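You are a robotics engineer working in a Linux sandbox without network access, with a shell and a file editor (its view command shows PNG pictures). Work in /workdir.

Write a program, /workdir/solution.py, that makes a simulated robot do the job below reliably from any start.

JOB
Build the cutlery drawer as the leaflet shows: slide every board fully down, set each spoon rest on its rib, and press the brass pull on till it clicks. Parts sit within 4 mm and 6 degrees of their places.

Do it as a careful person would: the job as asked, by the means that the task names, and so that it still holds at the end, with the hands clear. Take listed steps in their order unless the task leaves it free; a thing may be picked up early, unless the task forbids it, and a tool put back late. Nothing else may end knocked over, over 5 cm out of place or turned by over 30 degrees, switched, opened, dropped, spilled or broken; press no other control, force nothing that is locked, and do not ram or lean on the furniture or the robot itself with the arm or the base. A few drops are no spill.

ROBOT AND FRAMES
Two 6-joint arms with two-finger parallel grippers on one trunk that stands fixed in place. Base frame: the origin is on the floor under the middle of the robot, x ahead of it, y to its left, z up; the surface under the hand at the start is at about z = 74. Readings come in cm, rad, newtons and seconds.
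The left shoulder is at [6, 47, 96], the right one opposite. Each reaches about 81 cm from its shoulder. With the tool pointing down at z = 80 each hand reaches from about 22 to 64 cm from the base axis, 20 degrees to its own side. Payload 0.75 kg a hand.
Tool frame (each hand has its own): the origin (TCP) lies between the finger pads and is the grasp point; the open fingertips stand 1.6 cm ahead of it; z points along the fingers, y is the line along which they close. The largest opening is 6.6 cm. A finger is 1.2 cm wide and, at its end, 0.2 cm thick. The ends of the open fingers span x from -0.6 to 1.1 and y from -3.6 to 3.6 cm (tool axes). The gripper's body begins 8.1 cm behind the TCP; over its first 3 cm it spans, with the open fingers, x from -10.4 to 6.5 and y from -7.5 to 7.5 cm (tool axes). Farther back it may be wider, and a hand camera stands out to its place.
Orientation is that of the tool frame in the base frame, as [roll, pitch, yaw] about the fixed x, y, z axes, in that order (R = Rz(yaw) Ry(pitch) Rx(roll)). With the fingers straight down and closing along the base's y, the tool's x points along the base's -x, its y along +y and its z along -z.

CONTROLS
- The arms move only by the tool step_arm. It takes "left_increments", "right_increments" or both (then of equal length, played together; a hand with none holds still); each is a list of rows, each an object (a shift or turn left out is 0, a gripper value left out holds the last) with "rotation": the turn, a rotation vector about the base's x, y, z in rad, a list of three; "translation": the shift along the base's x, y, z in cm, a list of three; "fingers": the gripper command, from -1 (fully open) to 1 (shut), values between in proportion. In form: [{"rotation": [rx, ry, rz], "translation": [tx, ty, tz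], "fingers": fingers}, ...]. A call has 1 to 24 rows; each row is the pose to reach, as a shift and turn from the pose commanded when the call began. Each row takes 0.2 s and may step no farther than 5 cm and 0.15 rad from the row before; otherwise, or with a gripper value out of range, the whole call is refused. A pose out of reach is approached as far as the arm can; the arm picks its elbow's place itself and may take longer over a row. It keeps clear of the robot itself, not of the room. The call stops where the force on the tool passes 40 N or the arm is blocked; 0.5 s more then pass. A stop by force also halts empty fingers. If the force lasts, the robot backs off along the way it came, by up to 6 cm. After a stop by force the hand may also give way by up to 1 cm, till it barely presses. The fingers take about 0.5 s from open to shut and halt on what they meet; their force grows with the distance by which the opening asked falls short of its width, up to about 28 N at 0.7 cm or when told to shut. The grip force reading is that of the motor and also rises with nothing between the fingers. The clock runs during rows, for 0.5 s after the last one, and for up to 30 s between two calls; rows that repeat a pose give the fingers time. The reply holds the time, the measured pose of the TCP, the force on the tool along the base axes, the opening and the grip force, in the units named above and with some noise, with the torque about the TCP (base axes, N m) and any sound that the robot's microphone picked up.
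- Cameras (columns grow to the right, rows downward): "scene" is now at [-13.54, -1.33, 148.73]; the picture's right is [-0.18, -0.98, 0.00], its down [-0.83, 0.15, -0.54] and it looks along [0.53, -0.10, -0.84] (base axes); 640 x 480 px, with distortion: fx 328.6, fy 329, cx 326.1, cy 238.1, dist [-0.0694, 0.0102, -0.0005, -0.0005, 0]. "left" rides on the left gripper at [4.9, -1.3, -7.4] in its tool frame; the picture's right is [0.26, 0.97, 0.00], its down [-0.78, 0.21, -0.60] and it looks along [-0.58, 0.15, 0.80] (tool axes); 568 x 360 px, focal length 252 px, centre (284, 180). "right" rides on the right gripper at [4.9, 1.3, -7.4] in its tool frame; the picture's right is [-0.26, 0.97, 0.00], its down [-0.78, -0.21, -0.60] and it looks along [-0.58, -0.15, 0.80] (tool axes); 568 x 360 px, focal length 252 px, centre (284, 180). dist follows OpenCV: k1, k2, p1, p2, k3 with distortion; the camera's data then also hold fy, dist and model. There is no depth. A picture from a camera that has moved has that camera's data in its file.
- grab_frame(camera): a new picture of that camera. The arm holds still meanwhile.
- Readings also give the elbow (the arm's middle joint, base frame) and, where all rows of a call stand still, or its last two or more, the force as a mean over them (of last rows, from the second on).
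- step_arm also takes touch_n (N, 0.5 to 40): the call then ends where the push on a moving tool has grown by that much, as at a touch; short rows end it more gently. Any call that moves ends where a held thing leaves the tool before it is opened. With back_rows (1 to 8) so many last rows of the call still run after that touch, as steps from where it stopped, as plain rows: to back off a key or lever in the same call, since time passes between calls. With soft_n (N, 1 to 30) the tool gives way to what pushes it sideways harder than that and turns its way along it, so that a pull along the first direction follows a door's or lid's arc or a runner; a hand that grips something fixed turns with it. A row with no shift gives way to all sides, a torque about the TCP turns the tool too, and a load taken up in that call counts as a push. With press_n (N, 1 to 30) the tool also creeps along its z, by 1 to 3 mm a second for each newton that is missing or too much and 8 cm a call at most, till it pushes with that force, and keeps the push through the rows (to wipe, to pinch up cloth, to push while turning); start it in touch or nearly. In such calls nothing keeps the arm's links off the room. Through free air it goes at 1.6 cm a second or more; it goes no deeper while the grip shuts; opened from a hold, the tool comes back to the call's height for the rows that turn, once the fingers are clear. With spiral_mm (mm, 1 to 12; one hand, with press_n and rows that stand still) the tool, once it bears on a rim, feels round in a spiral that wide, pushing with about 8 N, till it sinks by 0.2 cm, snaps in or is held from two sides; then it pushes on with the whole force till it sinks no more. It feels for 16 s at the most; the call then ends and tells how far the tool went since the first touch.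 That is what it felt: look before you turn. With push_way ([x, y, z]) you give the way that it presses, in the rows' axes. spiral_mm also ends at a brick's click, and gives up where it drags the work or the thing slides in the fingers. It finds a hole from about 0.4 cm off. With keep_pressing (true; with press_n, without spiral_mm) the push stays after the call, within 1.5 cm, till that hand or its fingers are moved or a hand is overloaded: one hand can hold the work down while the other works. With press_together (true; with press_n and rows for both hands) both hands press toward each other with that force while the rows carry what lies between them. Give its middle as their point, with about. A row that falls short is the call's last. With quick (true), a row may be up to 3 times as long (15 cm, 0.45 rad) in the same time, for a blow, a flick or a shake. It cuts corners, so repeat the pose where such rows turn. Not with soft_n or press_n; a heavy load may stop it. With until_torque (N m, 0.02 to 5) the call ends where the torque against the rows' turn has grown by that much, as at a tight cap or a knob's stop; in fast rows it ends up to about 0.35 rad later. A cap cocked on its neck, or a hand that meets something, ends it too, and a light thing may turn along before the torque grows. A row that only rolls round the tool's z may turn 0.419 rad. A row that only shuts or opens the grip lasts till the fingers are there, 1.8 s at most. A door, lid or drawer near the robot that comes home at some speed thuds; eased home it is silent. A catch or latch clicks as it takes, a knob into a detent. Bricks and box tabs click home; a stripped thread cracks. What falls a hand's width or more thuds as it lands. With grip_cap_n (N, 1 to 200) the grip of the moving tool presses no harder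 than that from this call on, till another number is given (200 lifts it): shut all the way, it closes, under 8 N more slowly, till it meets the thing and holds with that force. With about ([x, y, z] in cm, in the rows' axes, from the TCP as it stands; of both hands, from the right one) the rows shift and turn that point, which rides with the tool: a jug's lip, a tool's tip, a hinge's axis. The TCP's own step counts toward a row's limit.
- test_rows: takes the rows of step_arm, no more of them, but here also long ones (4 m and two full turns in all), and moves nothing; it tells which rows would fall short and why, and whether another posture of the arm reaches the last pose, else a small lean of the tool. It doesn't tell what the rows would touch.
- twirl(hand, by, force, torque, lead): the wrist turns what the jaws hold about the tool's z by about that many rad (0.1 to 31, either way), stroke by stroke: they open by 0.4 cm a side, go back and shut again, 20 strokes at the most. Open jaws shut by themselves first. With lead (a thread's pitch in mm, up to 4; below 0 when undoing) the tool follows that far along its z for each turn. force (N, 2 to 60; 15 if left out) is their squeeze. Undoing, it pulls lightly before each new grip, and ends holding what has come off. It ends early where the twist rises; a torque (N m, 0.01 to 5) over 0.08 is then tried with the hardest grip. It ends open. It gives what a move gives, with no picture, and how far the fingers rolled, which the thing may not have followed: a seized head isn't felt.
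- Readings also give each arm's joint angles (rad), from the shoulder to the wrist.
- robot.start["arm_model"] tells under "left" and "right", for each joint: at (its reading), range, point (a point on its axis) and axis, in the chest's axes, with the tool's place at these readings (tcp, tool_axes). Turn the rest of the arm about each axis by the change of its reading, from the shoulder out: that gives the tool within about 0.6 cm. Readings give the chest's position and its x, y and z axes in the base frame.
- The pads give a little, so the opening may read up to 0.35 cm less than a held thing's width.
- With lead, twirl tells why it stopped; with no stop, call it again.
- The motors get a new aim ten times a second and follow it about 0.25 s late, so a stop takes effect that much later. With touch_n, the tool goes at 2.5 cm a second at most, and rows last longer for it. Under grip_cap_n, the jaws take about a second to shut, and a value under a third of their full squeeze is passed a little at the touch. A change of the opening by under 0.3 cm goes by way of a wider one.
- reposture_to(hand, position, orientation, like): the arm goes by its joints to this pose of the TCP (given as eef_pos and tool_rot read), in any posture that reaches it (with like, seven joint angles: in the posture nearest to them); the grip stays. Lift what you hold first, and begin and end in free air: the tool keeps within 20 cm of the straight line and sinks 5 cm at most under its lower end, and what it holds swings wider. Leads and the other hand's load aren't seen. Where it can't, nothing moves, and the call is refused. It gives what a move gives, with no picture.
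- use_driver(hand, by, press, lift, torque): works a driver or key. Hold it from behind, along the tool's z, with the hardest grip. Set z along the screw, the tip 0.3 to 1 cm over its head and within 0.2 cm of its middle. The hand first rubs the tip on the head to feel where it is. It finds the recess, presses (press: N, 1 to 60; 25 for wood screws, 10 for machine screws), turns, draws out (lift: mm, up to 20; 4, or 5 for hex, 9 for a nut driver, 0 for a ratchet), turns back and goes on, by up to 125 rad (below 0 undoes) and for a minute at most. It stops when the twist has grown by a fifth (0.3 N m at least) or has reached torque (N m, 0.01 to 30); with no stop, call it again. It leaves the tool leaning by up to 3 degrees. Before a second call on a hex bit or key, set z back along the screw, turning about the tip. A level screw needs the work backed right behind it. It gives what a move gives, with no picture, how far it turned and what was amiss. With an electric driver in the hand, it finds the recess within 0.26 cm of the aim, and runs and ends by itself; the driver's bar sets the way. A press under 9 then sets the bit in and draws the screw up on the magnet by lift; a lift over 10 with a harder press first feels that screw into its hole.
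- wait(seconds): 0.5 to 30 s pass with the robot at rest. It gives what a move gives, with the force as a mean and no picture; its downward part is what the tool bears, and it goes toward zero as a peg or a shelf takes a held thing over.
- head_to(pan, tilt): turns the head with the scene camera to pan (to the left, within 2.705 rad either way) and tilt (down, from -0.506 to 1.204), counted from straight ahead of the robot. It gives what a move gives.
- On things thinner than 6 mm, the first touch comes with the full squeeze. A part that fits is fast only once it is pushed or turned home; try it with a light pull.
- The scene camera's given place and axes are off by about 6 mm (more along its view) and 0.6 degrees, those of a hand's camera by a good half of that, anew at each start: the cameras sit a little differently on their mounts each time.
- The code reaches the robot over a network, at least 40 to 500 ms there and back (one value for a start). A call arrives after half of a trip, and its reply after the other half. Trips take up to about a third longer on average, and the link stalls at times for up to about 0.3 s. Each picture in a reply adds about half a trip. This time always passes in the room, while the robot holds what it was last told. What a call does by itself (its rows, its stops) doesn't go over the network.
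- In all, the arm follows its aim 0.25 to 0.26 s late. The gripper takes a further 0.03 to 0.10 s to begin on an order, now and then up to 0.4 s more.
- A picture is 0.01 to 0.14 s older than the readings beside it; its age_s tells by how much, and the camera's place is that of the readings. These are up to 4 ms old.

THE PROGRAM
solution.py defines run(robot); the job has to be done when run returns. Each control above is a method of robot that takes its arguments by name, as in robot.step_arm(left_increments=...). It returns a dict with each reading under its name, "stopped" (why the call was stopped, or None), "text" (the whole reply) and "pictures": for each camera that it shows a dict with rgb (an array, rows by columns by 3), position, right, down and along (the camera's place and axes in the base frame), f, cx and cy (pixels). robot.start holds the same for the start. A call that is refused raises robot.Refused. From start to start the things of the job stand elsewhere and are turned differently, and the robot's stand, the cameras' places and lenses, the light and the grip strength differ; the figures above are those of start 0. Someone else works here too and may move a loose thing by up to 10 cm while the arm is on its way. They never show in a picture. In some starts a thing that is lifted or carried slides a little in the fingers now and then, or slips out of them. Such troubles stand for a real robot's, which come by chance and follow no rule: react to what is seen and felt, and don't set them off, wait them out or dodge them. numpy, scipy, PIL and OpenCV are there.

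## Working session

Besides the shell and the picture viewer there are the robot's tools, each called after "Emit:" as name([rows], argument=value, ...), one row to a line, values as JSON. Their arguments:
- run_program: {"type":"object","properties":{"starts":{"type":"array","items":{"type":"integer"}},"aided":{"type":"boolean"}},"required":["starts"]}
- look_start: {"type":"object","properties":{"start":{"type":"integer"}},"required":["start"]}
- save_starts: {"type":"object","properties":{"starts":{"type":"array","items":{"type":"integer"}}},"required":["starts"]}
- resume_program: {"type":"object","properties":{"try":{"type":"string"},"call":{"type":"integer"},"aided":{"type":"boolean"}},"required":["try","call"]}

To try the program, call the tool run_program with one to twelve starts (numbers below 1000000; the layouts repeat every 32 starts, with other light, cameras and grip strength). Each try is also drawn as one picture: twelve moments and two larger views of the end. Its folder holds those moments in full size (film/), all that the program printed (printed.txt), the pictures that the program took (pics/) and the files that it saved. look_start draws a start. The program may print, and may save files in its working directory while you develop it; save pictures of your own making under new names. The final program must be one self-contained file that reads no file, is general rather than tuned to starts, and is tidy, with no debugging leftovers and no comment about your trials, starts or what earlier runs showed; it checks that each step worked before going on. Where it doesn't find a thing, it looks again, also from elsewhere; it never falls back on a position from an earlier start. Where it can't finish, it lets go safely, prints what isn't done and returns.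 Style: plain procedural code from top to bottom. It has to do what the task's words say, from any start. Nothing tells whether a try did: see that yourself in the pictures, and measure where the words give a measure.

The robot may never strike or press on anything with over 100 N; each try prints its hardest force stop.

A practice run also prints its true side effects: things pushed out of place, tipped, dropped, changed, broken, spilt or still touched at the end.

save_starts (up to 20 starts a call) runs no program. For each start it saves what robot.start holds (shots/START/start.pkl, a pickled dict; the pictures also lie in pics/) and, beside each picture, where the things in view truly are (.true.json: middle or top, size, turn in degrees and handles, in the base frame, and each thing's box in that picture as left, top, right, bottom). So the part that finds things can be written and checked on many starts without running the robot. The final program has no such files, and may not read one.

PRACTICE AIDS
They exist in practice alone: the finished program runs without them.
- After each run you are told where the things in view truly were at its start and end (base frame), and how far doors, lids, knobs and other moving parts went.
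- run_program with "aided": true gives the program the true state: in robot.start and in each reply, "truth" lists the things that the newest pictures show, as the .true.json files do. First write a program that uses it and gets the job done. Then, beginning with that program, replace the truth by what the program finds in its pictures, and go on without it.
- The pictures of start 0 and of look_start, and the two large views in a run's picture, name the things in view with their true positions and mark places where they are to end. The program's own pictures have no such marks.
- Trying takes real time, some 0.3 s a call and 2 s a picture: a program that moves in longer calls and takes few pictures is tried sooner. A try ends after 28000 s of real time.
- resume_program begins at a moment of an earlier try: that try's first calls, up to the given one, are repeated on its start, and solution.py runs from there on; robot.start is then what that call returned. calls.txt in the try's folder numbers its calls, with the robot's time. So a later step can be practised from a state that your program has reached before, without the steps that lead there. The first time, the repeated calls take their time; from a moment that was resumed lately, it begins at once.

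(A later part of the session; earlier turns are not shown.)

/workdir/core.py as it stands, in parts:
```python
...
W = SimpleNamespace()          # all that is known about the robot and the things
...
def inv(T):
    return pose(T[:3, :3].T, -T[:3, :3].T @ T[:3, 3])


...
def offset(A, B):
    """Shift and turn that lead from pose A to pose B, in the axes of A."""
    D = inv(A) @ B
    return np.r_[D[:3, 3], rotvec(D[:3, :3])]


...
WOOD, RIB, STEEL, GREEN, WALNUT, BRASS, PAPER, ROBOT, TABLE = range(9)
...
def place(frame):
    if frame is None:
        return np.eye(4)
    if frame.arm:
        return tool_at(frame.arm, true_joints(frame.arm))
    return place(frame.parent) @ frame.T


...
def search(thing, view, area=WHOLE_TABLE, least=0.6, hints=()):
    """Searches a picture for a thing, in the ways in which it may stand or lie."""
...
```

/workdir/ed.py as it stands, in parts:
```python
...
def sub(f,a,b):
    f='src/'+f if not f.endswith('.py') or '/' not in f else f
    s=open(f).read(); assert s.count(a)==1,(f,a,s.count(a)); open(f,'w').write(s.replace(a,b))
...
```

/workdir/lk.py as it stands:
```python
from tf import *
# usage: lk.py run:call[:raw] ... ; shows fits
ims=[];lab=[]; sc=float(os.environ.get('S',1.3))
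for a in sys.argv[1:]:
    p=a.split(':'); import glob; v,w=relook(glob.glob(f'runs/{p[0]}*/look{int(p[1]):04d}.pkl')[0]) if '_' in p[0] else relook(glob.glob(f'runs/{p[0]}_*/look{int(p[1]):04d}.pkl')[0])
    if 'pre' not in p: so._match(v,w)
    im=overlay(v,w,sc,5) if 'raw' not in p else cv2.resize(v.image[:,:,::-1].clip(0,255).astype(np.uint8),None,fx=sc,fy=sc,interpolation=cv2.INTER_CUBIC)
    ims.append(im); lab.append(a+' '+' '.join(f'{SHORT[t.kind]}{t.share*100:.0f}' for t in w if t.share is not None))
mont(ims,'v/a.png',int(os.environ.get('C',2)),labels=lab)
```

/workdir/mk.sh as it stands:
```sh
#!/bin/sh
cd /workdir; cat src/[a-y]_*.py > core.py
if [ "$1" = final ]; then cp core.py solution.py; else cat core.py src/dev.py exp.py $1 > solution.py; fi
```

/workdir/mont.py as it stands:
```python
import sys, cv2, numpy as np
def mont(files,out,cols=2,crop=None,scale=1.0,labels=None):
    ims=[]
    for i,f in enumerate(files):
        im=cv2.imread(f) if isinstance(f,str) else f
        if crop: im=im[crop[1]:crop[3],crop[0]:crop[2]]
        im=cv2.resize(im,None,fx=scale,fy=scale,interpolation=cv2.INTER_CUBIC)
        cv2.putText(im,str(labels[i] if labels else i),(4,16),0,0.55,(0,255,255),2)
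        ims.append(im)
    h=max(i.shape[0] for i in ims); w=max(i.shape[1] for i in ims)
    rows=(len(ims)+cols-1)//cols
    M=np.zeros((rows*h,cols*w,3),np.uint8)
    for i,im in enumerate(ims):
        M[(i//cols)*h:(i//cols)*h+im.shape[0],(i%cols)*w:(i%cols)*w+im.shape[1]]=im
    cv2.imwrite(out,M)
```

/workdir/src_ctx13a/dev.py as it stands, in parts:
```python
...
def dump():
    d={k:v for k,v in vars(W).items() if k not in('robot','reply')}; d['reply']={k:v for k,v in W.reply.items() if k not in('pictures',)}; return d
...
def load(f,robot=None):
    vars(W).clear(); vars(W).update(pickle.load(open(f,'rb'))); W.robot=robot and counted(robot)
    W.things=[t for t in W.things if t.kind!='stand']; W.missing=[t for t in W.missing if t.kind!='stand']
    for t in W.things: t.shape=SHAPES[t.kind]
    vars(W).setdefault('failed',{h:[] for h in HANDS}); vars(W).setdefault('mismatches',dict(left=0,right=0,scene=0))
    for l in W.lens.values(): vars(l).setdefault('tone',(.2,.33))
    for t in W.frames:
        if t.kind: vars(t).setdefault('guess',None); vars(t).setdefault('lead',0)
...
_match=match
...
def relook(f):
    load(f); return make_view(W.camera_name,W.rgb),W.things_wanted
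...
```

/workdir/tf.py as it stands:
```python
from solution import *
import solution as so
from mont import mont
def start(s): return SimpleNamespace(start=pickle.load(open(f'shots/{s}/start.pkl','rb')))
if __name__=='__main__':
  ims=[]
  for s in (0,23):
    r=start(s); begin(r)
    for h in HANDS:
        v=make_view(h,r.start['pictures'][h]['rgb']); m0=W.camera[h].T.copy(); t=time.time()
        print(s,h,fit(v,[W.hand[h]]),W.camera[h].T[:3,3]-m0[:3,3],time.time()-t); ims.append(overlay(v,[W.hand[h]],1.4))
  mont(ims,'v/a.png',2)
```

```bash
cd /workdir; sed -n '/CHECKPOINT k3/,$p' runs/042_start327/log.txt | grep -v "look#" | cut -c1-200 | head -80
```

```text
[1115] CHECKPOINT k3 call 485
[1115] WAY front right 0 [-0.31  0.   -0.95  0.    0.    7.12] 7.5 real 1236
[1127] pick  -> False cpu 0.4
[1127] empty left -> None cpu 0.0
[1127] empty right -> None cpu 0.0
[1127] CHECKPOINT 6f2 call 489
[1148]   afresh right True [-17.   2.  -5.  35. -11.  52.] -0.1
[1167]   afresh right True [-14.   0.  -1.  31. -11.  57.] 0.9
[1183]   afresh right True [-14.  -2.   1.  30. -13.  56.] -1.0
[1192] calibrate_arm right -> True cpu 12.1
[1195]   find scene front 0.90/0.08 True [ 57. -47.] 150,-83,-6,59°
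[1207]   find right front 0.95/0.12 True [ 58. -47.] 152,-84,-6,59°
[1207] inspect front -> True cpu 4.1
[1207] find_again front -> True cpu 6.6
[1207] PART stock front est [ 57.5 -47.1  78.2] up [ 0. -0.  1.] top 180 True True true ([57.3, -47.1, 78.2], 0)
[1207] CHECKPOINT k4 call 520
[1207] WAY front right 0 [ 0.16  0.   -0.99  3.    0.    7.18] 7.9 real 1333
[1228] pick  -> False cpu 0.7
[1228] empty left -> None cpu 0.0
[1228] empty right -> None cpu 0.0
[1228] CHECKPOINT 6f3 call 529
[1240]   find scene front 0.91/0.08 True [ 57. -47.] 150,-83,-7,59°
[1251]   find right front 0.95/0.12 True [ 58. -47.] 152,-85,-6,59°
[1251] inspect front -> True cpu 4.0
[1251] find_again front -> True cpu 6.5
[1251] PART stock front est [ 57.4 -47.1  78.2] up [0. 0. 1.] top -108 True True true ([57.3, -47.1, 78.2], 0)
[1251] CHECKPOINT k5 call 541
[1251] WAY front right 0 [ 0.   0.  -1.  -3.   0.   7.2] 7.4 real 1377
[1268] pick  -> False cpu 0.5
[1268] empty left -> None cpu 0.0
[1268] empty right -> None cpu 0.0
[1268] CHECKPOINT 6f4 call 547
[1281]   find scene front 0.92/0.10 True [ 57. -47.] 149,-84,-6,58°
[1288]   find right front 0.91/0.10 True [ 58. -47.] 153,-84,-6,59°
[1295]   find right front 0.97/0.12 True [ 58. -47.] 153,-85,-5,59°
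[1295] inspect front -> True cpu 7.6
[1295] find_again front -> True cpu 10.2
[1295] PART stock front est [ 57.6 -47.1  78.3] up [ 0. -0.  1.] top -161 True True true ([57.3, -47.1, 78.2], 0)
[1295] CHECKPOINT k6 call 560
[1295] WAY front right 0 [ 0.   0.  -1.   0.   0.   7.2] 8.0 real 1424
[1305] pick  -> False cpu 0.5
[1305] empty left -> None cpu 0.0
[1305] empty right -> None cpu 0.0
[1305] CHECKPOINT 6f5 call 564
[1318]   find scene front 0.92/0.10 True [ 57. -47.] 149,-84,-6,58°
[1326]   find right front 0.92/0.12 True [ 58. -47.] 152,-85,-5,59°
[1326] inspect front -> True cpu 3.9
[1326] find_again front -> True cpu 6.3
[1326] PART stock front est [ 57.5 -47.2  78.3] up [ 0. -0.  1.] top -161 True True true ([57.3, -47.1, 78.2], 0)
[1326] CHECKPOINT k7 call 575
[1326] WAY front right 0 [-0.16  0.   -0.99  3.    0.    7.18] 7.6 real 1452
[1337] pick  -> False cpu 0.5
[1337] empty left -> None cpu 0.0
[1337] empty right -> None cpu 0.0
[1337] CHECKPOINT 6f6 call 579
[1357]   afresh right True [-18.  -2.   1.  37. -12.  48.] -0.1
[1374]   afresh right True [-14.  -3.   2.  31. -12.  56.] 0.8
[1392]   afresh right True [-13.  -4.   3.  31. -14.  57.] -1.0
[1402] calibrate_arm right -> True cpu 10.0
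[1405]   find scene front 0.92/0.10 True [ 57. -47.] 149,-84,-7,58°
[1415]   find right front 0.95/0.12 True [ 58. -47.] 152,-85,-6,59°
[1415] inspect front -> True cpu 4.3
[1415] find_again front -> True cpu 6.6
[1415] PART stock front est [ 57.4 -47.1  78.2] up [ 0. -0.  1.] top -157 True True true ([57.3, -47.1, 78.2], 0)
[1415] CHECKPOINT k8 call 611
[1415] WAY front right 0 [ 0.   0.  -1.   0.   0.   7.2] 7.8 real 1525
[1432] pick  -> False cpu 0.6
[1432] empty left -> None cpu 0.0
[1432] empty right -> None cpu 0.0
[1432] CHECKPOINT 6f7 call 617
[1445]   find scene front 0.92/0.10 True [ 57. -47.] 149,-83,-6,58°
[1453]   find right front 0.93/0.12 True [ 58. -47.] 153,-85,-5,59°
[1453] inspect front -> True cpu 4.2
[1453] find_again front -> True cpu 6.4
[1453] PART stock front est [ 57.5 -47.2  78.3] up [-0. -0.  1.] top 117 True True true ([57.3, -47.1, 78.2], 0)
[1453] CHECKPOINT k9 call 628
[1453] GAVE UP
```

```bash
cd /workdir; sed -n '/CHECKPOINT k9/,/CHECKPOINT k10/p' runs/042_start330/log.txt | cut -c1-220 | head -60; echo; sed -n '/CHECKPOINT k5/,$p' runs/042_start333/log.txt | grep -v "look#" | cut -c1-200 | head -70
```

```text
[1433] CHECKPOINT k9 call 585
[1433] better_shell_path -> tuple cpu 0.4
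[1433] better_shell_path  -> tuple cpu 0.4
[1433] clear_the_way  -> False cpu 0.4
[1433] way_aside pull -> SimpleNamespace cpu 1.6
[1433] way_aside front -> SimpleNamespace cpu 1.1
[1433] better_shell_path -> tuple cpu 0.4
[1433] way_aside front -> SimpleNamespace cpu 0.9
[1433] better_shell_path -> tuple cpu 1.3
[1449]   look#588 right P91 F108 
[1449] STOP stopped in row 5 (right hand): the force on the tool passed its limit at 40 N (the readings are from after the stop); the commanded pose is now the measured one ['right hand out of reach, approached as far as
[1451] STOP stopped in row 5 (right hand): the force on the tool passed its limit at 40 N (the readings are from after the stop); the commanded pose is now the measured one ['right hand out of reach, approached as far as
[1453] STOP stopped in row 4 (right hand): the force on the tool passed its limit at 40 N (the readings are from after the stop); the commanded pose is now the measured one ['right hand out of reach, approached as far as
[1454]   look#592 right P85 F110 
[1460]   shut 1.85 grip [3.  0.  7.8] skew 38
[1462]   look#596 right P51 F47 REJECT
[1462]   taken True 1.47 [1.0 -0.3 0.1 -0.1 0.2 -0.1] 0.46747898722822356
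[1462] pick  -> True cpu 0.5
[1472]   look#599 right F40 REJECT
[1476]   look#601 right F44 REJECT
[1485]   look#606 right F95 
[1485] set_down  -> True cpu 0.9
[1485] empty right -> None cpu 0.0
[1485] set_aside  -> True cpu 1.4
[1485] make_room -> True cpu 6.6
[1489]   look#609 scene E78 E91 L81 L81 L83 C67 C80 r80 S83 P75 r66 F88 
[1489] PART stock front est [ 53.1 -52.9  78.2] up [-0. -0.  1.] top -77 True True true ([53.5, -53.0, 78.2], 0)
[1489] CHECKPOINT k10 call 609

[1073] CHECKPOINT k5 call 458
[1073] better_shell_path -> tuple cpu 0.4
[1073] better_shell_path  -> tuple cpu 0.4
[1073] clear_the_way  -> False cpu 0.4
[1073] way_aside pull -> SimpleNamespace cpu 4.1
[1073] way_aside front -> None cpu 1.7
[1073] better_shell_path -> tuple cpu 0.4
[1073] way_aside front -> None cpu 1.4
[1103] pick  -> True cpu 0.5
[1120] set_down  -> True cpu 0.5
[1120] empty right -> None cpu 0.0
[1120] set_aside  -> True cpu 0.9
[1120] make_room -> True cpu 8.5
[1128] PART stock front est [ 53.7 -45.1  74.9] up [ 0. -1. -0.] top 132 True True true ([53.6, -44.8, 75.1], 90)
[1128] CHECKPOINT k6 call 482
[1128] better_shell_path -> tuple cpu 0.4
[1128] better_shell_path  -> tuple cpu 0.4
[1128] clear_the_way  -> False cpu 0.4
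[1128] way_aside pull -> SimpleNamespace cpu 5.4
[1128] way_aside front -> None cpu 1.5
[1128] better_shell_path -> tuple cpu 0.4
[1128] way_aside front -> None cpu 1.5
[1150] pick  -> True cpu 0.5
[1166] set_down  -> True cpu 0.5
[1166] empty right -> None cpu 0.0
[1166] set_aside  -> True cpu 1.0
[1166] make_room -> True cpu 9.8
[1171] PART stock front est [ 53.7 -45.1  75. ] up [ 0.01 -1.   -0.01] top 132 True True true ([53.6, -44.8, 75.1], 90)
[1171] CHECKPOINT k7 call 502
[1171] better_shell_path -> tuple cpu 0.4
[1171] better_shell_path  -> tuple cpu 0.4
[1171] clear_the_way  -> False cpu 0.4
[1171] way_aside front -> None cpu 1.5
[1171] make_room -> False cpu 1.5
[1171] PART stock front est [ 53.7 -45.1  75. ] up [ 0.01 -1.   -0.01] top 132 True True true ([53.6, -44.8, 75.1], 90)
[1171] CHECKPOINT k8 call 503
[1171] better_shell_path -> tuple cpu 0.4
[1171] better_shell_path  -> tuple cpu 0.4
[1171] clear_the_way  -> False cpu 0.4
[1171] way_aside front -> None cpu 1.5
[1171] make_room -> False cpu 1.5
[1171] PART stock front est [ 53.7 -45.1  75. ] up [ 0.01 -1.   -0.01] top 132 True True true ([53.6, -44.8, 75.1], 90)
[1171] CHECKPOINT k9 call 504
[1171] better_shell_path -> tuple cpu 0.4
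[1171] better_shell_path  -> tuple cpu 0.5
[1171] clear_the_way  -> False cpu 0.5
[1171] way_aside front -> None cpu 1.5
[1171] make_room -> False cpu 1.5
[1171] PART stock front est [ 53.8 -45.1  75. ] up [ 0.01 -1.   -0.01] top 132 True True true ([53.6, -44.8, 75.1], 90)
[1171] CHECKPOINT k10 call 505
[1171] GAVE UP
```

```bash
cd /workdir; sed -n '/CHECKPOINT k2/,$p' runs/042_start327/log.txt | grep -E "look#|WAY|pick|set_down" | cut -c1-160 | head -70; cat src/e_track.py
```

```text
[1056]   look#456 right F101 
[1058]   look#458 right F102 
[1064]   look#462 right F101 
[1064] pick  -> True cpu 0.5
[1082]   look#467 right F37 REJECT
[1085]   look#469 right F47 REJECT
[1094]   look#474 right F51 REJECT
[1094] set_down  -> True cpu 2.9
[1104]   look#480 scene S72 E80 E90 L84 L83 L82 C63 C78 r90 r90 r48 r69 P97 F91 
[1107]   look#483 scene S71 E80 E90 L84 L83 L81 C65 C78 r90 r90 r51 r67 P97 
[1115]   look#485 right  REJECT
[1115] WAY front right 0 [-0.31  0.   -0.95  0.    0.    7.12] 7.5 real 1236
[1124]   look#488 right F51 REJECT
[1127] pick  -> False cpu 0.4
[1136]   look#495 scene S71 E80 E89 L83 L82 L80 C64 C78 r90 r91 r53 r68 P95 F89 
[1195]   look#516 scene S71 E80 E90 L84 L82 L81 C64 C78 r88 r87 r50 r68 P95 
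[1207]   look#520 right S76 
[1207] WAY front right 0 [ 0.16  0.   -0.99  3.    0.    7.18] 7.9 real 1333
[1221]   look#525 right F84 
[1225]   look#528 right F51 REJECT
[1228] pick  -> False cpu 0.7
[1237]   look#535 scene S71 E79 E90 L83 L83 L81 C64 C78 r89 r87 r51 r68 P96 F91 
[1240]   look#538 scene S70 E80 E90 L83 L83 L80 C64 C78 r88 r87 r52 r63 P96 
[1251]   look#541 right  REJECT
[1251] WAY front right 0 [ 0.   0.  -1.  -3.   0.   7.2] 7.4 real 1377
[1266]   look#546 right F51 REJECT
[1268] pick  -> False cpu 0.5
[1278]   look#553 scene S71 E80 E90 L83 L83 L80 C64 C78 r89 r89 r53 r68 P95 F91 
[1281]   look#556 scene S71 E80 E90 L83 L82 L79 C64 C79 r88 r88 r52 r68 P96 
[1288]   look#558 right S74 
[1295]   look#560 right  REJECT
[1295] WAY front right 0 [ 0.   0.  -1.   0.   0.   7.2] 8.0 real 1424
[1302]   look#563 right F51 REJECT
[1305] pick  -> False cpu 0.5
[1315]   look#570 scene S70 E79 E90 L82 L82 L79 C64 C78 r90 r88 r53 r65 P97 F89 
[1318]   look#573 scene S71 E80 E89 L82 L81 L79 C64 C78 r89 r89 r54 r64 P96 
[1326]   look#575 right  REJECT
[1326] WAY front right 0 [-0.16  0.   -0.99  3.    0.    7.18] 7.6 real 1452
[1334]   look#578 right F51 REJECT
[1337] pick  -> False cpu 0.5
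[1346]   look#585 scene S71 E79 E90 L81 L81 L79 C64 C78 r89 r90 r54 r65 P97 F90 
[1405]   look#608 scene S69 E80 E89 L83 L81 L77 C65 C79 r87 r85 r46 r62 P94 
[1415]   look#611 right  REJECT
[1415] WAY front right 0 [ 0.   0.  -1.   0.   0.   7.2] 7.8 real 1525
[1430]   look#616 right F51 REJECT
[1432] pick  -> False cpu 0.6
[1442]   look#623 scene S70 E80 E90 L84 L81 L79 C65 C79 r88 r86 r51 r64 P95 F90 
[1445]   look#626 scene S70 E80 E90 L83 L80 L79 C66 C79 r88 r88 r52 r64 P95 
[1453]   look#628 right S70 r71 r83 
# ------------------------------------------------------------------ following the things

FOUND, CLEAR = 0.52, 0.68      # share of its edges from which a thing counts as seen, and as seen well
FIXED = ('left rack', 'right rack', 'leaflet')
RESTING = spread((1, 1, 0.02), (0.1, 0.1, 5))


def new_thing(kind):
    thing = add_frame(None, np.eye(4), np.full(6, 1e-4), kind)
    vars(thing).update(seat=None, home=None, share=None, lead=0, guess=None, sure=True, fallen=False, moves=0)
    return thing


def movables():
    return [thing for thing in W.things if thing.kind not in FIXED]


def in_shell():
    return [W.shell] + [thing for thing in W.things if thing.parent is W.shell]


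def allow_motion(thing, amount):
    """Allows for a motion of the thing: by an amount of 1 as from a touch, by 3 as from a push or a slide."""
    play = min(amount, 1)
    if thing in W.held.values():
        sigma = spread((0.07 * amount ** 2, 0.01 * play, 0.12 * amount ** 2), (0.25 * play, 3 * amount, 0.12 * play))
        loosen(thing, sigma, inv(thing.T) @ shift(z=1.35))
        loosen(thing.parent, play * spread(0.015, 0.1), shift(z=-15))
    elif thing.seat is not None:
        half = thing.shape.high[0]
        fade(thing, thing.home, np.sqrt(1 - play ** 2), spread((0.13, 0.05, 0.02), (0.5, 1 / half, 3 / half)))
    elif thing.parent is not None and thing.parent.kind in RACK_SLOTS:
        loosen(thing, amount * spread((0.4, 0.03, 0.02), (0.4, 0.1, 0.15)))
    elif thing.kind not in FIXED:
        loosen(thing, amount * RESTING / 2, upright=True)


def match(view, wanted):
    """Fits the things to a picture, with more freedom where they or the camera have moved. Tells whether it fitted."""
    start, best, weak = snapshot(), None, []
    for freedom, shaken in ((0, False), (1, False), (0, True), (3, False), (3, True)):
        if best and (freedom and not weak or shaken and (best.mean > CLEAR or view.name not in HANDS)):
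            continue
        restore(start)
        for thing in weak:
            allow_motion(thing, freedom)
        if shaken:
            at = W.arm[view.name].at
            W.cov[at, at] += np.diag(JOINT_OFFSETS / 6) ** 2
            loosen(W.hand[view.name], 3 * SLACK)
        shares, mean = fit(view, wanted)
        score = sum(share or 0 for share in shares) + mean - 0.05 * np.sqrt(freedom) * (1 + len(weak)) - 0.15 * shaken
        if best is None or score > best.score:
            best = SimpleNamespace(score=score, shares=shares, mean=mean, state=snapshot())
        poor = [thing for thing, share in zip(wanted, best.shares) if thing.seat is None and thing is not W.held.get(view.name)
                and share is not None and share < (FOUND + 0.08 if freedom else CLEAR)]
        weak += [thing for thing in poor if thing not in weak]
        if not poor and best.mean > CLEAR:
            break
    restore(best.state)
    for thing, share in zip(wanted, best.shares):
        thing.share = share
    if any(thing.share is not None and thing.share < FOUND - 0.1 * (thing not in weak) for thing in wanted):
        restore(start)
        seen = [thing for thing in wanted if is_seen(thing)]
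        best.mean = fit(view, seen)[1] if seen else 0
    if best.mean >= FOUND + 0.08:
        W.mismatches[view.name] = 0
        return True
    restore(start)
    W.mismatches[view.name] += 1
    for thing in wanted:
        thing.share = thing.share and min(thing.share, FOUND - 0.01)
    return False


def look(camera, wanted=None):
    wanted = wanted or movables()
    for thing in wanted:
        allow_motion(thing, 0.05)
    return match(take_view(camera), wanted)


def is_seen(thing):
    return (thing.share or 0) >= FOUND


def shell_is_seen():
    return np.mean([thing.share for thing in in_shell() if thing.share is not None] or 0) >= FOUND


def fit_afresh(view, wanted, enough):
    """The best of several fits, for a camera whose pose is hardly known. Tells whether it has been taken."""
    start, results = snapshot(), []
    for _ in range(8):
        restore(start)
        results.append((fit(view, wanted)[1], snapshot()))
        if results[-1][0] > enough + 0.12:
            break
    share, state = max(results, key=lambda result: result[0])
    restore(state if share > enough else start)
    return share > enough
```

```bash
cd /workdir; rm -f v/a.png; S=1.3 C=2 python lk.py 042_start327:563 042_start327:563:raw 042_start327:525 042_start327:528
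```

```text
(no output)
```

View /workdir/v/a.png

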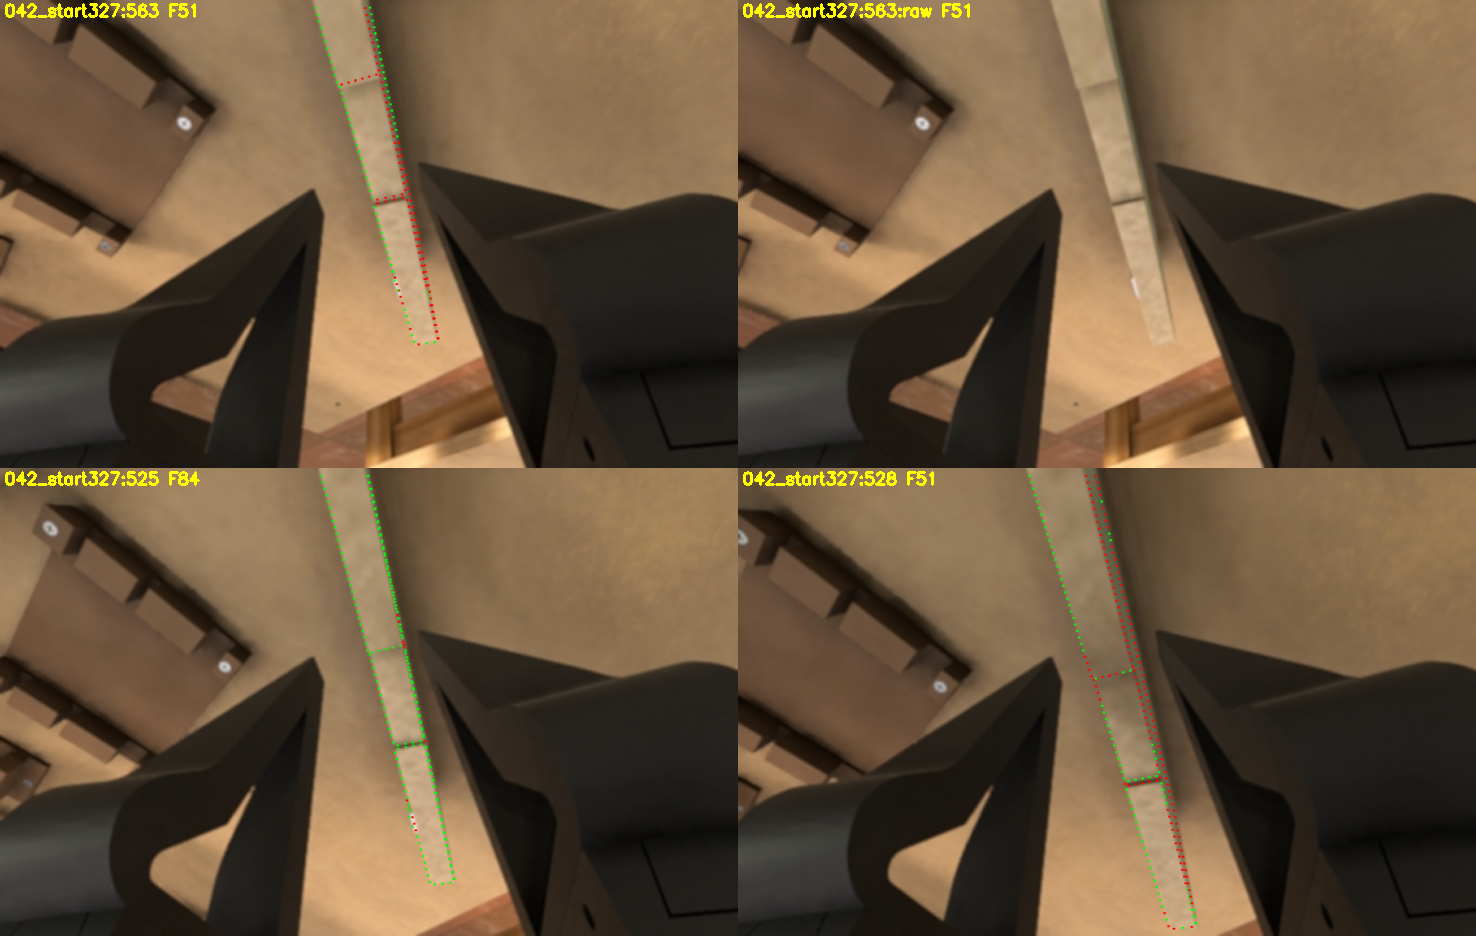

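```bash
cd /workdir; cat src/d_vision.py; cat lk.py
```

```text
# ------------------------------------------------------------------ seeing

PLATE = solid([(-40, 18.0, -65, 65, 0, 83.5, ROBOT)])          # what the arms stand on
MAST = solid([(-35, -8, -10, 10, 83.5, 170, ROBOT)])
LIMB = solid([(-3.4, 3.4, -3.4, 3.4, -3, 33, ROBOT)])


def along(start, end):
    z = (end - start) / np.linalg.norm(end - start)
    x = np.cross(z, UP + 1e-3)
    x /= np.linalg.norm(x)
    return pose(np.array([x, np.cross(z, x), z]).T, start)


def arm_bodies(hand, q, opening):
    T, elbow, wrist, _ = links(hand, q)
    key = hand, round(opening, 2)
    if key not in GRIPPERS:
        GRIPPERS[key] = gripper(*key)
    return [(W.hand[hand], GRIPPERS[key], T @ W.hand[hand].T), (None, LIMB, along(elbow, wrist)),
            (None, LIMB, along(shoulder(hand), elbow))]


GRIPPERS = {}


def bodies():
    """Frame, shape and pose of all that a camera may see."""
    every = [(thing, thing.shape, place(thing)) for thing in W.things] + [(None, PLATE, np.eye(4))]
    for hand in HANDS:
        every += arm_bodies(hand, true_joints(hand), W.opening[hand])
    return every


def hit_pieces(pieces, origin, rays):
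    """Where and through which plane each ray enters each convex piece."""
    ahead = pieces[:, :, 3] - pieces[:, :, :3] @ origin.astype(np.float32)
    near = np.full((len(rays), len(pieces)), -1e9, np.float32)
    far, side = -near, np.zeros(near.shape, np.int8)
    for k in range(6):
        slope = rays @ pieces[:, k, :3].T
        slope[np.abs(slope) < 1e-9] = 1e-9
        t = ahead[:, k] / slope
        later = (slope < 0) & (t > near)
        near, side[later] = np.where(later, t, near), k
        far = np.where(slope < 0, far, np.minimum(far, t))
    return np.where((near < far) & (near > 1.0), near, np.inf), side


def cast(scene, origin, rays):
    """For each ray the distance, material and likely brightness of what it meets, and which body that is."""
    distance = np.where(rays[:, 2] < -1e-3, (TABLE_Z - origin[2]) / np.minimum(rays[:, 2], -1e-3), 1e4) + 3
    material, light, who = np.full(len(rays), TABLE), np.full(len(rays), ALBEDO[TABLE]), np.full(len(rays), -1)
    for n, (_, shape, T) in enumerate(scene):
        o, d = (origin - T[:3, 3]) @ T[:3, :3], (rays @ T[:3, :3] + 1e-9).astype(np.float32)
        ta, tb = (shape.low - o) / d, (shape.high - o) / d
        near, far = np.minimum(ta, tb).max(1), np.maximum(ta, tb).min(1)
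        i = np.flatnonzero((near < far) & (far > 0) & (near < distance))
        if not len(i):
            continue
        t, side = hit_pieces(shape.pieces, o, d[i])
        row, piece = np.arange(len(i)), t.argmin(1)
        nearer = t[row, piece] < distance[i]
        i, row, piece = i[nearer], row[nearer], piece[nearer]
        normal, stuff = shape.pieces[piece, side[row, piece], :3], shape.materials[piece]
        stuff = np.where((stuff == GREEN) & (np.abs(normal[:, 1]) < 0.5), WOOD, stuff)
        outside = (o + d[i] * t[row, piece, None] + 0.02 * normal)[:, None]
        deep = ((outside > shape.grooves[:, :, 0]) & (outside < shape.grooves[:, :, 1])).all(2).any(1)
        distance[i], material[i], who[i] = t[row, piece], stuff, n
        light[i] = ALBEDO[stuff] * np.where(deep, 0.4, 0.7 + 0.3 * np.clip(normal @ T[2, :3], 0, 1))
    return distance, material, light, who


def soft(x):
    return np.clip(0.5 + x, 0, 1)


def colours(image):
    log = np.log(image + 4)
    return log[..., 0] - log[..., 1], log[..., 1] - log[..., 2], log.mean(2)


def table_tone(view):
    """How red and how yellow a camera shows the table."""
    uv = pixel_grid(0, 0, *view.size, 4).reshape(-1, 2)
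    rays, (red, yellow, light) = pixel_rays(view, uv), colours(view.image[::4, ::4].reshape(1, -1, 3))
    x, y = (view.T[:2, 3] + rays[:, :2] * (TABLE_Z - view.T[2, 3]) / np.minimum(rays[:, 2:], -1e-3)).T
    table = (np.abs(x - 45) < 16) & (np.abs(y) < 55) & (light > np.percentile(light, 90) - 0.9)
    return np.median(red[table]), np.median(yellow[table])


def tints(image, tone):
    """For each pixel and material, how much its colour speaks for that; colours count against the table's."""
    red, yellow, light = colours(image)
    woody, glare = (np.hypot(red - tone[0], yellow - tone[1]) < 0.13) & (light > 4.1), soft((light - 5.35) / 0.15)
    woody |= woody.mean() < 0.02
    red, yellow, light = [x - np.median(x[woody]) for x in (red, yellow, light)]
    like = np.full(image.shape[:2] + (len(ALBEDO),), 0.5, np.float32)
    like[..., BRASS] = np.maximum(soft((yellow - 0.22) / 0.2), glare)
    like[..., GREEN] = soft((-0.19 - red) / 0.14) * soft((yellow - red - 0.07) / 0.14)
    like[..., PAPER] = soft((-0.14 - yellow) / 0.1) * soft((light - 0.1) / 0.3)
    like[..., TABLE] = soft((0.16 - np.hypot(red, yellow)) / 0.12) * soft((light + 0.55) / 0.4)
    like[..., WALNUT] = soft((red + 0.04) / 0.1) * soft((-0.42 - light) / 0.4)
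    like[..., WOOD] = np.maximum(like[..., TABLE], glare)
    return like


def make_view(name, rgb):
    lens = W.lens[name]
    if lens.dist is not None:
        maps = cv2.initUndistortRectifyMap(lens.K, np.array(lens.dist, float), None, lens.K, lens.size, cv2.CV_32FC1)
        rgb = cv2.remap(rgb, *maps, cv2.INTER_CUBIC)
    image = cv2.GaussianBlur(rgb.astype(np.float32), (0, 0), 0.6)
    view = SimpleNamespace(name=name, K=lens.K, size=lens.size, T=place(W.camera[name]), image=image)
    lens.tone = lens.tone or table_tone(view)
    view.like = tints(image, lens.tone)
    return view


def take_view(name):
    return make_view(name, W.robot.grab_frame(camera=name)['pictures'][name]['rgb'])


def project(view, points):
    c = (points - view.T[:3, 3]) @ view.T[:3, :3]
    return c[..., :2] / np.maximum(c[..., 2:], 0.1) * view.K[[0, 1], [0, 1]] + view.K[:2, 2], c


def pixel_rays(view, uv):
    d = np.c_[(uv - view.K[:2, 2]) / view.K[[0, 1], [0, 1]], np.ones(len(uv))] @ view.T[:3, :3].T
    return d / np.linalg.norm(d, axis=1, keepdims=True)


def edge_samples(view, scene, wanted, gap):
    """Visible points on the edges of the wanted frames' bodies, with the contrast expected across them."""
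    chosen = [n for n, body in enumerate(scene) if body[0] in wanted]
    edges = np.concatenate([carry(scene[n][2], scene[n][1].edges) for n in chosen])
    owner = np.concatenate([[n] * len(scene[n][1].edges) for n in chosen])
    (width, height), K, eye = view.size, view.K, view.T[:3, 3]
    c = project(view, edges)[1]
    first, last = np.zeros(len(edges)), np.ones(len(edges))
    for border in ([K[0, 0], 0, K[0, 2] - 3], [-K[0, 0], 0, width - 4 - K[0, 2]],
                   [0, K[1, 1], K[1, 2] - 3], [0, -K[1, 1], height - 4 - K[1, 2]]):
        a, b = c[:, 0] @ border, c[:, 1] @ border
        t = a / np.where(np.abs(a - b) < 1e-9, 1e-9, a - b)
        first = np.where(a < 0, np.maximum(first, np.where(b < 0, 2, t)), first)
        last = np.where((b < 0) & (a >= 0), np.minimum(last, t), last)
    k = np.flatnonzero(last > first)
    ends = edges[k, :1] + np.c_[first[k], last[k]][:, :, None] * (edges[k, 1:] - edges[k, :1])
    uv, c = project(view, ends)
    span = uv[:, 1] - uv[:, 0]
    length = np.linalg.norm(span, axis=1)
    count = np.where(length > 3, np.maximum(1, (length - 2) // gap), 0).astype(int)
    e = np.repeat(np.arange(len(k)), count)
    s = (np.arange(len(e)) - np.repeat(np.cumsum(count) - count, count) + 0.5) / count[e]
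    in_space = s / c[e, 1, 2] / (s / c[e, 1, 2] + (1 - s) / c[e, 0, 2])
    points, uv = ends[e, 0] + in_space[:, None] * (ends[e, 1] - ends[e, 0]), uv[e, 0] + s[:, None] * span[e]
    far = np.linalg.norm(points - eye, axis=1)
    i = np.flatnonzero(cast(scene, eye, pixel_rays(view, uv))[0] > far - 0.03)
    e, tangent = e[i], span[e[i]] / length[e[i], None]
    normal, body = tangent[:, ::-1] * [-1, 1], owner[k[e]]
    beside = cast(scene, eye, pixel_rays(view, np.vstack([uv[i] - 1.5 * normal, uv[i] + 1.5 * normal])))
    distance, material, light, who = [x.reshape(2, -1) for x in beside]
    sign = np.where((material == STEEL).any(0), 0, np.log(light[1] / light[0]))
    sign = np.where(np.isin(material, (BRASS, GREEN)).any(0) & (sign != 0), np.where(material[0] == material[1], 0.1, 1), sign)
    keep = ((distance > far[i] - 0.6) | (who == body)).all(0) & ~((material == ROBOT) & (who != body)).any(0)
    samples = dict(points=points[i], uv=uv[i], normal=normal, tangent=tangent, body=body, edge=k[e], sign=sign,
                   half=np.minimum(gap, length[e] / count[e] - 1) / 2, material=material.T, far=far[i])
    return SimpleNamespace(**{name: values[keep] for name, values in samples.items()})


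def edge_profiles(view, S, reach):
    """Strength of the edges met at each pixel step along each sample's normal, and their place between pixels."""
    line = S.uv[:, None] + np.arange(-reach - 2, reach + 3)[:, None] * S.normal[:, None]
    colour = 0
    for k in (-0.75, -0.25, 0.25, 0.75):
        at = (line + (k * S.half[:, None] * S.tangent)[:, None]).astype(np.float32)
        colour = colour + cv2.remap(view.image, at[..., 0], at[..., 1], cv2.INTER_LINEAR, None, cv2.BORDER_REPLICATE) / 4
    slope, grey = (colour[:, 2:] - colour[:, :-2]) / 2, colour.mean(2)
    size = np.sqrt((slope ** 2).mean(2))
    before, middle, after = size[:, :-2], size[:, 1:-1], size[:, 2:]
    peak = (middle >= after) & (middle > before)
    fraction = np.where(peak, (after - before) / (2 * np.maximum(2 * middle - after - before, 1e-6)), 0)
    contrast = 3 * middle / ((grey[:, 4:] + grey[:, :-4]) / 2 + 15)
    agrees = np.sign(slope[:, 1:-1].mean(2)) * S.sign[:, None]
    worth = np.where(np.abs(S.sign)[:, None] < 0.15, 0.6, np.where(agrees > 0, 1, np.where(agrees > -0.3, 0.4, 0.05)))
    for material in (BRASS, GREEN):
        i = np.flatnonzero((S.material == material).any(1))
        if len(i):
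            like = cv2.remap(view.like[..., material], *line[i].astype(np.float32).transpose(2, 0, 1), cv2.INTER_LINEAR)
            like, inside = np.stack([like[:, :-4], like[:, 4:]]), (S.material[i] == material).T[..., None]
            worth[i] = 0.2 + 0.8 * np.clip(2 * np.where(inside, like, 1).min(0) - 1.4 * np.where(inside, 0, like).max(0), 0, 1)
    return np.where(peak, worth * contrast ** 2 / (contrast ** 2 + 0.005), 0), fraction


def attraction(strength, fraction, width):
    """For each half-pixel place on each normal: the score there, and the place of the edge that draws it."""
    steps = strength.shape[1]
    best = np.argsort(-strength, 1)[:, :max(3, steps // 4)]
    heights = np.take_along_axis(strength, best, 1).astype(np.float32)
    peaks = (best + np.take_along_axis(fraction, best, 1)).astype(np.float32)
    x = np.arange(2 * steps - 1, dtype=np.float32) / 2
    score = np.zeros((len(best), len(x)), np.float32)
    aim = np.zeros_like(score)
    for height, peak in zip(heights.T[:, :, None], peaks.T[:, :, None]):
        value = height / (1 + ((x - peak) / width) ** 2) ** 2
        aim, score = np.where(value > score, peak, aim), np.maximum(value, score)
    return score, aim - steps // 2


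def sample_twists(view, S):
    """How far each sample moves along its normal (pixels) for a twist of its body."""
    c, n = project(view, S.points)[1], S.normal * view.K[[0, 1], [0, 1]]
    g = np.c_[n / c[:, 2:], -(n * c[:, :2]).sum(1) / c[:, 2] ** 2] @ view.T[:3, :3].T
    return np.c_[g, np.cross(S.points, g)]


def sample_jacobian(view, scene, S):
    G, J, camera = sample_twists(view, S), np.zeros((len(S.uv), len(W.cov))), twist(W.camera[view.name])
    for n in np.unique(S.body):
        J[S.body == n] = G[S.body == n] @ (twist(scene[n][0]) - camera)
    return J


def sample_weights(view, S, scores):
    """The samples of one edge share most of their error."""
    together = np.bincount(S.edge, scores)[S.edge]
    return scores / (0.12 + together * (0.06 + (0.015 * view.K[0, 0] / S.far) ** 2))


def align(J, now, profiles, widths, tries):
    """Best of several robust fits; the unknowns are in standard deviations and now is how far they have moved."""
    size, reach, rows = J.shape[1], profiles[0].shape[1] // 2, np.arange(len(J))
    outer = (J[:, :, None] * J[:, None]).reshape(len(J), -1)
    X = W.random.normal(size=(tries, size)) * W.random.uniform(0.3, 1.4, (tries, 1)) - now
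    X[0] = 0
    for width in widths:
        (score, aim), trust = attraction(*profiles, width), 1 / (1 + width ** 2)
        for _ in range(3):
            moved = X.astype(np.float32) @ J.T
            at = np.clip(np.round(2 * (moved + reach)).astype(int), 0, 4 * reach)
            weight = score[rows, at] * (np.abs(moved) <= reach)
            curvature = trust * (weight @ outer).reshape(-1, size, size) + np.eye(size)
            pull = trust * (weight * (aim[rows, at] - moved)) @ J - now - X
            X = X + np.linalg.solve(curvature, pull[..., None])[..., 0]
        order = np.argsort(((X + now) ** 2).sum(1) - weight.sum(1))[:max(1, len(X) * 2 // 3)]
        X = X[order]
    return X[0]


def fit(view, wanted):
    """Corrects the estimate till the edges of the wanted frames lie on those in the picture.

    Returns for each of them the share of its edges that was found (None if too little of it is in view),
    and a mean of these."""
    root = np.linalg.cholesky((W.cov + W.cov.T) / 2 + 1e-11 * np.eye(len(W.cov)))
    moved, reach = np.zeros(len(root)), None
    for stage in ('coarse', 'medium', 'fine', 'last'):
        view.T, scene = place(W.camera[view.name]), bodies()
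        S = edge_samples(view, scene, wanted, 4.0 if stage in ('fine', 'last') or len(wanted) < 2 else 7.0)
        if len(S.uv) < 6:
            return [None] * len(wanted), 0
        J = sample_jacobian(view, scene, S) @ root
        if stage == 'last':
            break
        values, vectors = np.linalg.eigh(J.T @ J)
        basis = vectors[:, -int(np.clip((values > 0.05).sum(), 1, 18)):]
        if reach is None:
            reach = int(np.clip(3 * np.percentile(np.linalg.norm(J, axis=1), 90) + 2, 3, 60))
            tries = 1 if reach < 5 else 40 if reach < 12 else 150 if reach < 35 else 300
        else:
            reach, tries = min(reach, 8 if stage == 'medium' else 4), 1
        widths = [w for w in (17, 12, 8, 5, 3, 2, 1.3) if w <= max(reach / 2.5, 2)]
        step = align((J @ basis).astype(np.float32), basis.T @ moved, edge_profiles(view, S, reach), widths, tries)
        step = basis @ (step + basis.T @ moved) - moved
        correct(root @ step)
        moved += step
    profiles = edge_profiles(view, S, 3)
    score, aim = (table[:, 6] for table in attraction(*profiles, 1.3))
    weights = sample_weights(view, S, score * score.clip(0, 0.4) / 0.4)
    narrowed = np.linalg.inv(J.T @ (J * weights[:, None]) + np.eye(len(root)))
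    step = narrowed @ (J.T @ (weights * aim) - moved)
    correct(root @ step)
    W.cov, view.T = root @ narrowed @ root.T, place(W.camera[view.name])
    score = attraction(*profiles, 1.3 if view.name == 'scene' else 2.2)[0][:, 6]
    expected = np.where(np.abs(S.sign) > 0.25, 1.0, np.where(S.sign == 0, 0.4, 0.3))
    owned = np.array([np.isin(S.body, [n for n, body in enumerate(scene) if body[0] is frame]) for frame in wanted])
    found, due, view.found = owned @ score, owned @ expected + 1e-6, score.sum()
    return [a / b if b > 4 else None for a, b in zip(found, due)], np.average(found / due, weights=np.sqrt(due))


from tf import *
# usage: lk.py run:call[:raw] ... ; shows fits
ims=[];lab=[]; sc=float(os.environ.get('S',1.3))
for a in sys.argv[1:]:
    p=a.split(':'); import glob; v,w=relook(glob.glob(f'runs/{p[0]}*/look{int(p[1]):04d}.pkl')[0]) if '_' in p[0] else relook(glob.glob(f'runs/{p[0]}_*/look{int(p[1]):04d}.pkl')[0])
    if 'pre' not in p: so._match(v,w)
    im=overlay(v,w,sc,5) if 'raw' not in p else cv2.resize(v.image[:,:,::-1].clip(0,255).astype(np.uint8),None,fx=sc,fy=sc,interpolation=cv2.INTER_CUBIC)
    ims.append(im); lab.append(a+' '+' '.join(f'{SHORT[t.kind]}{t.share*100:.0f}' for t in w if t.share is not None))
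mont(ims,'v/a.png',int(os.environ.get('C',2)),labels=lab)
```

```bash
cd /workdir; cat tf.py; ls runs | sed 's/_start.*//' | uniq -c | tail -8; grep -h "look#" runs/04[0-2]_*/log.txt | grep -E " (right|left) .*F[0-9]+" | sed -E 's/.*F([0-9]+).*/\1/' | awk '{b=int($1/10)*10; c[b]++} END{for(k in c) print k, c[k]}' | sort -n; grep -c "" runs/039_*/log.txt 2>/dev/null | head -3; df -h /workdir | tail -1
```

```text
from solution import *
import solution as so
from mont import mont
def start(s): return SimpleNamespace(start=pickle.load(open(f'shots/{s}/start.pkl','rb')))
if __name__=='__main__':
  ims=[]
  for s in (0,23):
    r=start(s); begin(r)
    for h in HANDS:
        v=make_view(h,r.start['pictures'][h]['rgb']); m0=W.camera[h].T.copy(); t=time.time()
        print(s,h,fit(v,[W.hand[h]]),W.camera[h].T[:3,3]-m0[:3,3],time.time()-t); ims.append(overlay(v,[W.hand[h]],1.4))
  mont(ims,'v/a.png',2)
      6 035
      6 036
     12 037
     12 038
     12 039
     12 040
      9 041
     10 042
0 4
10 9
20 18
30 24
40 49
50 81
60 92
70 108
80 185
90 270
100 111
110 29
120 6
130 5
140 2
150 2
/dev/vda        252G   32G   50G  39% /
```

```bash
cd /workdir; cat > t122.py <<'E'
from tf import *
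import glob,re,random
items=[]
for d in sorted(glob.glob('runs/04[0-2]_*')+glob.glob('runs/03[78]_*')):
    if not os.path.exists(d+'/log.txt'): continue
    for l in open(d+'/log.txt'):
        m=re.search(r'look#(\d+) (right|left) .*F(\d+)',l)
        if m: items.append((d,int(m[1]),int(m[3]),'REJECT' in l))
random.seed(1); random.shuffle(items)
low=[i for i in items if i[2]<62][:90]; high=[i for i in items if i[2]>=62][:70]
out={}
for d,c,s,r in low+high:
    try: v,w=relook(f'{d}/look{c:04d}.pkl')
    except Exception as e: continue
    F=[t for t in w if t.kind=='front'][0]; T=place(F); cam=place(W.camera[v.name])
    ok=so._match(v,w)
    out[d,c]=(ok,F.share,F in W.held.values(),offset(inv(cam)@T,inv(place(W.camera[v.name]))@place(F)))
pickle.dump(out,open(sys.argv[1],'wb'))
E
cp src/d_vision.py /tmp/d_old.py; ./mk.sh; time OMP_NUM_THREADS=1 python t122.py /tmp/old.pkl
python - <<'E'
from ed import *
sub('d_vision.py',"        stuff = np.where((stuff == GREEN) & (np.abs(normal[:, 1]) < 0.5), WOOD, stuff)","        stuff = np.where((stuff == GREEN) & (np.abs(normal[:, 1] * d[i, 1]) < 0.2), WOOD, stuff)")
E
./mk.sh; OMP_NUM_THREADS=1 python t122.py /tmp/new.pkl
cat > t123.py <<'E'
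import pickle,sys,numpy as np
a,b=[pickle.load(open(f,'rb')) for f in sys.argv[1:3]]
for held in (False,True):
    k=[k for k in a if a[k][2]==held and a[k][1] is not None and b[k][1] is not None]
    print('held',held,len(k),'ok',sum(a[x][0] for x in k),sum(b[x][0] for x in k),'share',np.mean([a[x][1] for x in k]),np.mean([b[x][1] for x in k]))
    for x in k:
        if a[x][0]!=b[x][0] or abs(a[x][1]-b[x][1])>0.12 or np.abs((a[x][3]-b[x][3])*[1,1,1,10,10,10]).max()>0.3: print('  ',x[0][5:],x[1],a[x][0],b[x][0],round(a[x][1],2),round(b[x][1],2),((a[x][3]-b[x][3])*[10,10,10,57,57,57]).round(1) if a[x][0] and b[x][0] else '')
E
python t123.py /tmp/old.pkl /tmp/new.pkl
```

```text
held False 112 ok 84 90 share 0.6629325223018643 0.7237048202031574
   042_start325 416 False True 0.51 0.82 
   042_start325 404 False True 0.49 0.78 
   042_start327 528 False True 0.51 0.84 
   042_start329 414 True True 0.53 0.84 [-0.2  0.   0.1 -0.   0.  -0. ]
   042_start327 488 False True 0.51 0.92 
   038_start211 969 True True 0.54 1.06 [ 0. -0.  0. -0.  0.  0.]
   041_start297 515 False True 0.51 0.91 
   041_start263 653 False True 0.51 1.01 
   042_start330 418 True True 0.61 0.86 [-0.1 -0.1  0.1 -0.1  0.  -0. ]
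   042_start338 458 True True 0.3 0.45 [ 0. -0.  0.  0.  0. -0.]
   038_start211 956 True True 0.53 1.02 [-0. -0.  0. -0.  0.  0.]
   041_start288 367 True True 0.79 0.92 [ 0.9 -0.1 -1.  -0.   0.1 -0. ]
   042_start329 459 True True 0.71 0.85 [-0.1 -0.   0.1 -0.   0.   0. ]
   042_start329 479 True True 0.62 0.93 [-0.1  0.1  0.1  0.1  0.   0. ]
   038_start219 901 True True 0.62 0.77 [ 0. -0.  0. -0. -0.  0.]
   038_start208 937 True True 0.67 1.01 [-0.  -0.1  0.  -0.1  0.  -0. ]
   042_start325 603 True True 0.75 0.92 [ 2.3  0.7 -1.5  0.7 -0.3  0.1]
   037_start7 49 True True 0.78 0.93 [ 0.  0.  0. -0.  0. -0.]
   042_start324 597 True True 0.68 0.86 [ 0.6 -0.2  0.7  0.2 -0.3 -0.2]
   042_start325 473 True True 0.63 0.94 [-0.2 -0.1  0.2 -0.1  0.  -0.1]
   042_start325 360 True True 0.7 0.98 [-0.2 -0.1  0.1 -0.1  0.  -0.1]
   041_start321 486 True True 0.7 0.85 [ 0.1  0.   0.1  0.  -0.  -0.1]
   038_start217 830 True True 0.62 0.86 [-0.   0.   0.1  0.   0.   0. ]
held True 45 ok 25 37 share 0.5183966158233837 0.7620587434944774
   042_start325 501 False True 0.49 0.7 
   041_start297 501 False True 0.46 0.61 
   041_start297 441 True True 0.43 0.67 [-0.3  0.   0.1 -0.1  0.1 -0. ]
   041_start293 410 False True 0.51 1.9 
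   042_start324 582 True True 0.61 0.77 [ 0.  0. -0.  0. -0. -0.]
   042_start324 674 True True 0.6 0.82 [ 0.1 -0.   0.1 -0.  -0.1 -0. ]
   041_start290 428 False True 0.51 0.73 
   041_start326 520 True True 0.31 0.57 [-0.2 -0.5  0.4  0.3  0.4 -0.1]
   037_start38 382 True True 0.41 0.61 [ 2.1 -0.7  1.3 -0.  -0.4 -0.3]
   041_start297 650 True True 0.45 0.69 [-0.2 -0.   0.1 -0.   0.1 -0. ]
   042_start327 467 False False 0.37 0.51 
   042_start346 574 False True 0.41 1.59 
   038_start205 779 True True 0.56 0.73 [-0.  0.  0. -0.  0.  0.]
   042_start325 554 False True 0.45 1.66 
   041_start314 486 True True 0.5 0.65 [ 0.  0.  0. -0. -0.  0.]
   042_start324 626 False True 0.51 0.66 
   041_start292 475 False True 0.51 0.65 
   042_start333 405 False True 0.51 0.69 
   038_start215 733 True True 0.42 0.75 [-0.6  0.2  0.3  0.   0.4 -0.2]
   041_start321 518 True True 0.23 1.44 [-0.8 -0.  -0.3 -0.1  2.  -0. ]
   042_start330 538 True True 0.48 0.65 [-0.2  0.   0.  -0.   0.  -0. ]
   038_start209 703 True True 0.39 0.74 [-1.2  0.3  0.2  0.2  1.1 -0.1]
   042_start333 442 False True 0.51 0.67 
   041_start293 408 False True 0.51 1.8 
   038_start218 774 True True 0.51 0.72 [ 0.   0.  -0.  -0.4 -0.  -0.2]
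   041_start263 542 False True 0.51 0.67 
real	0m56.484s
user	0m52.576s
sys	0m0.280s
```

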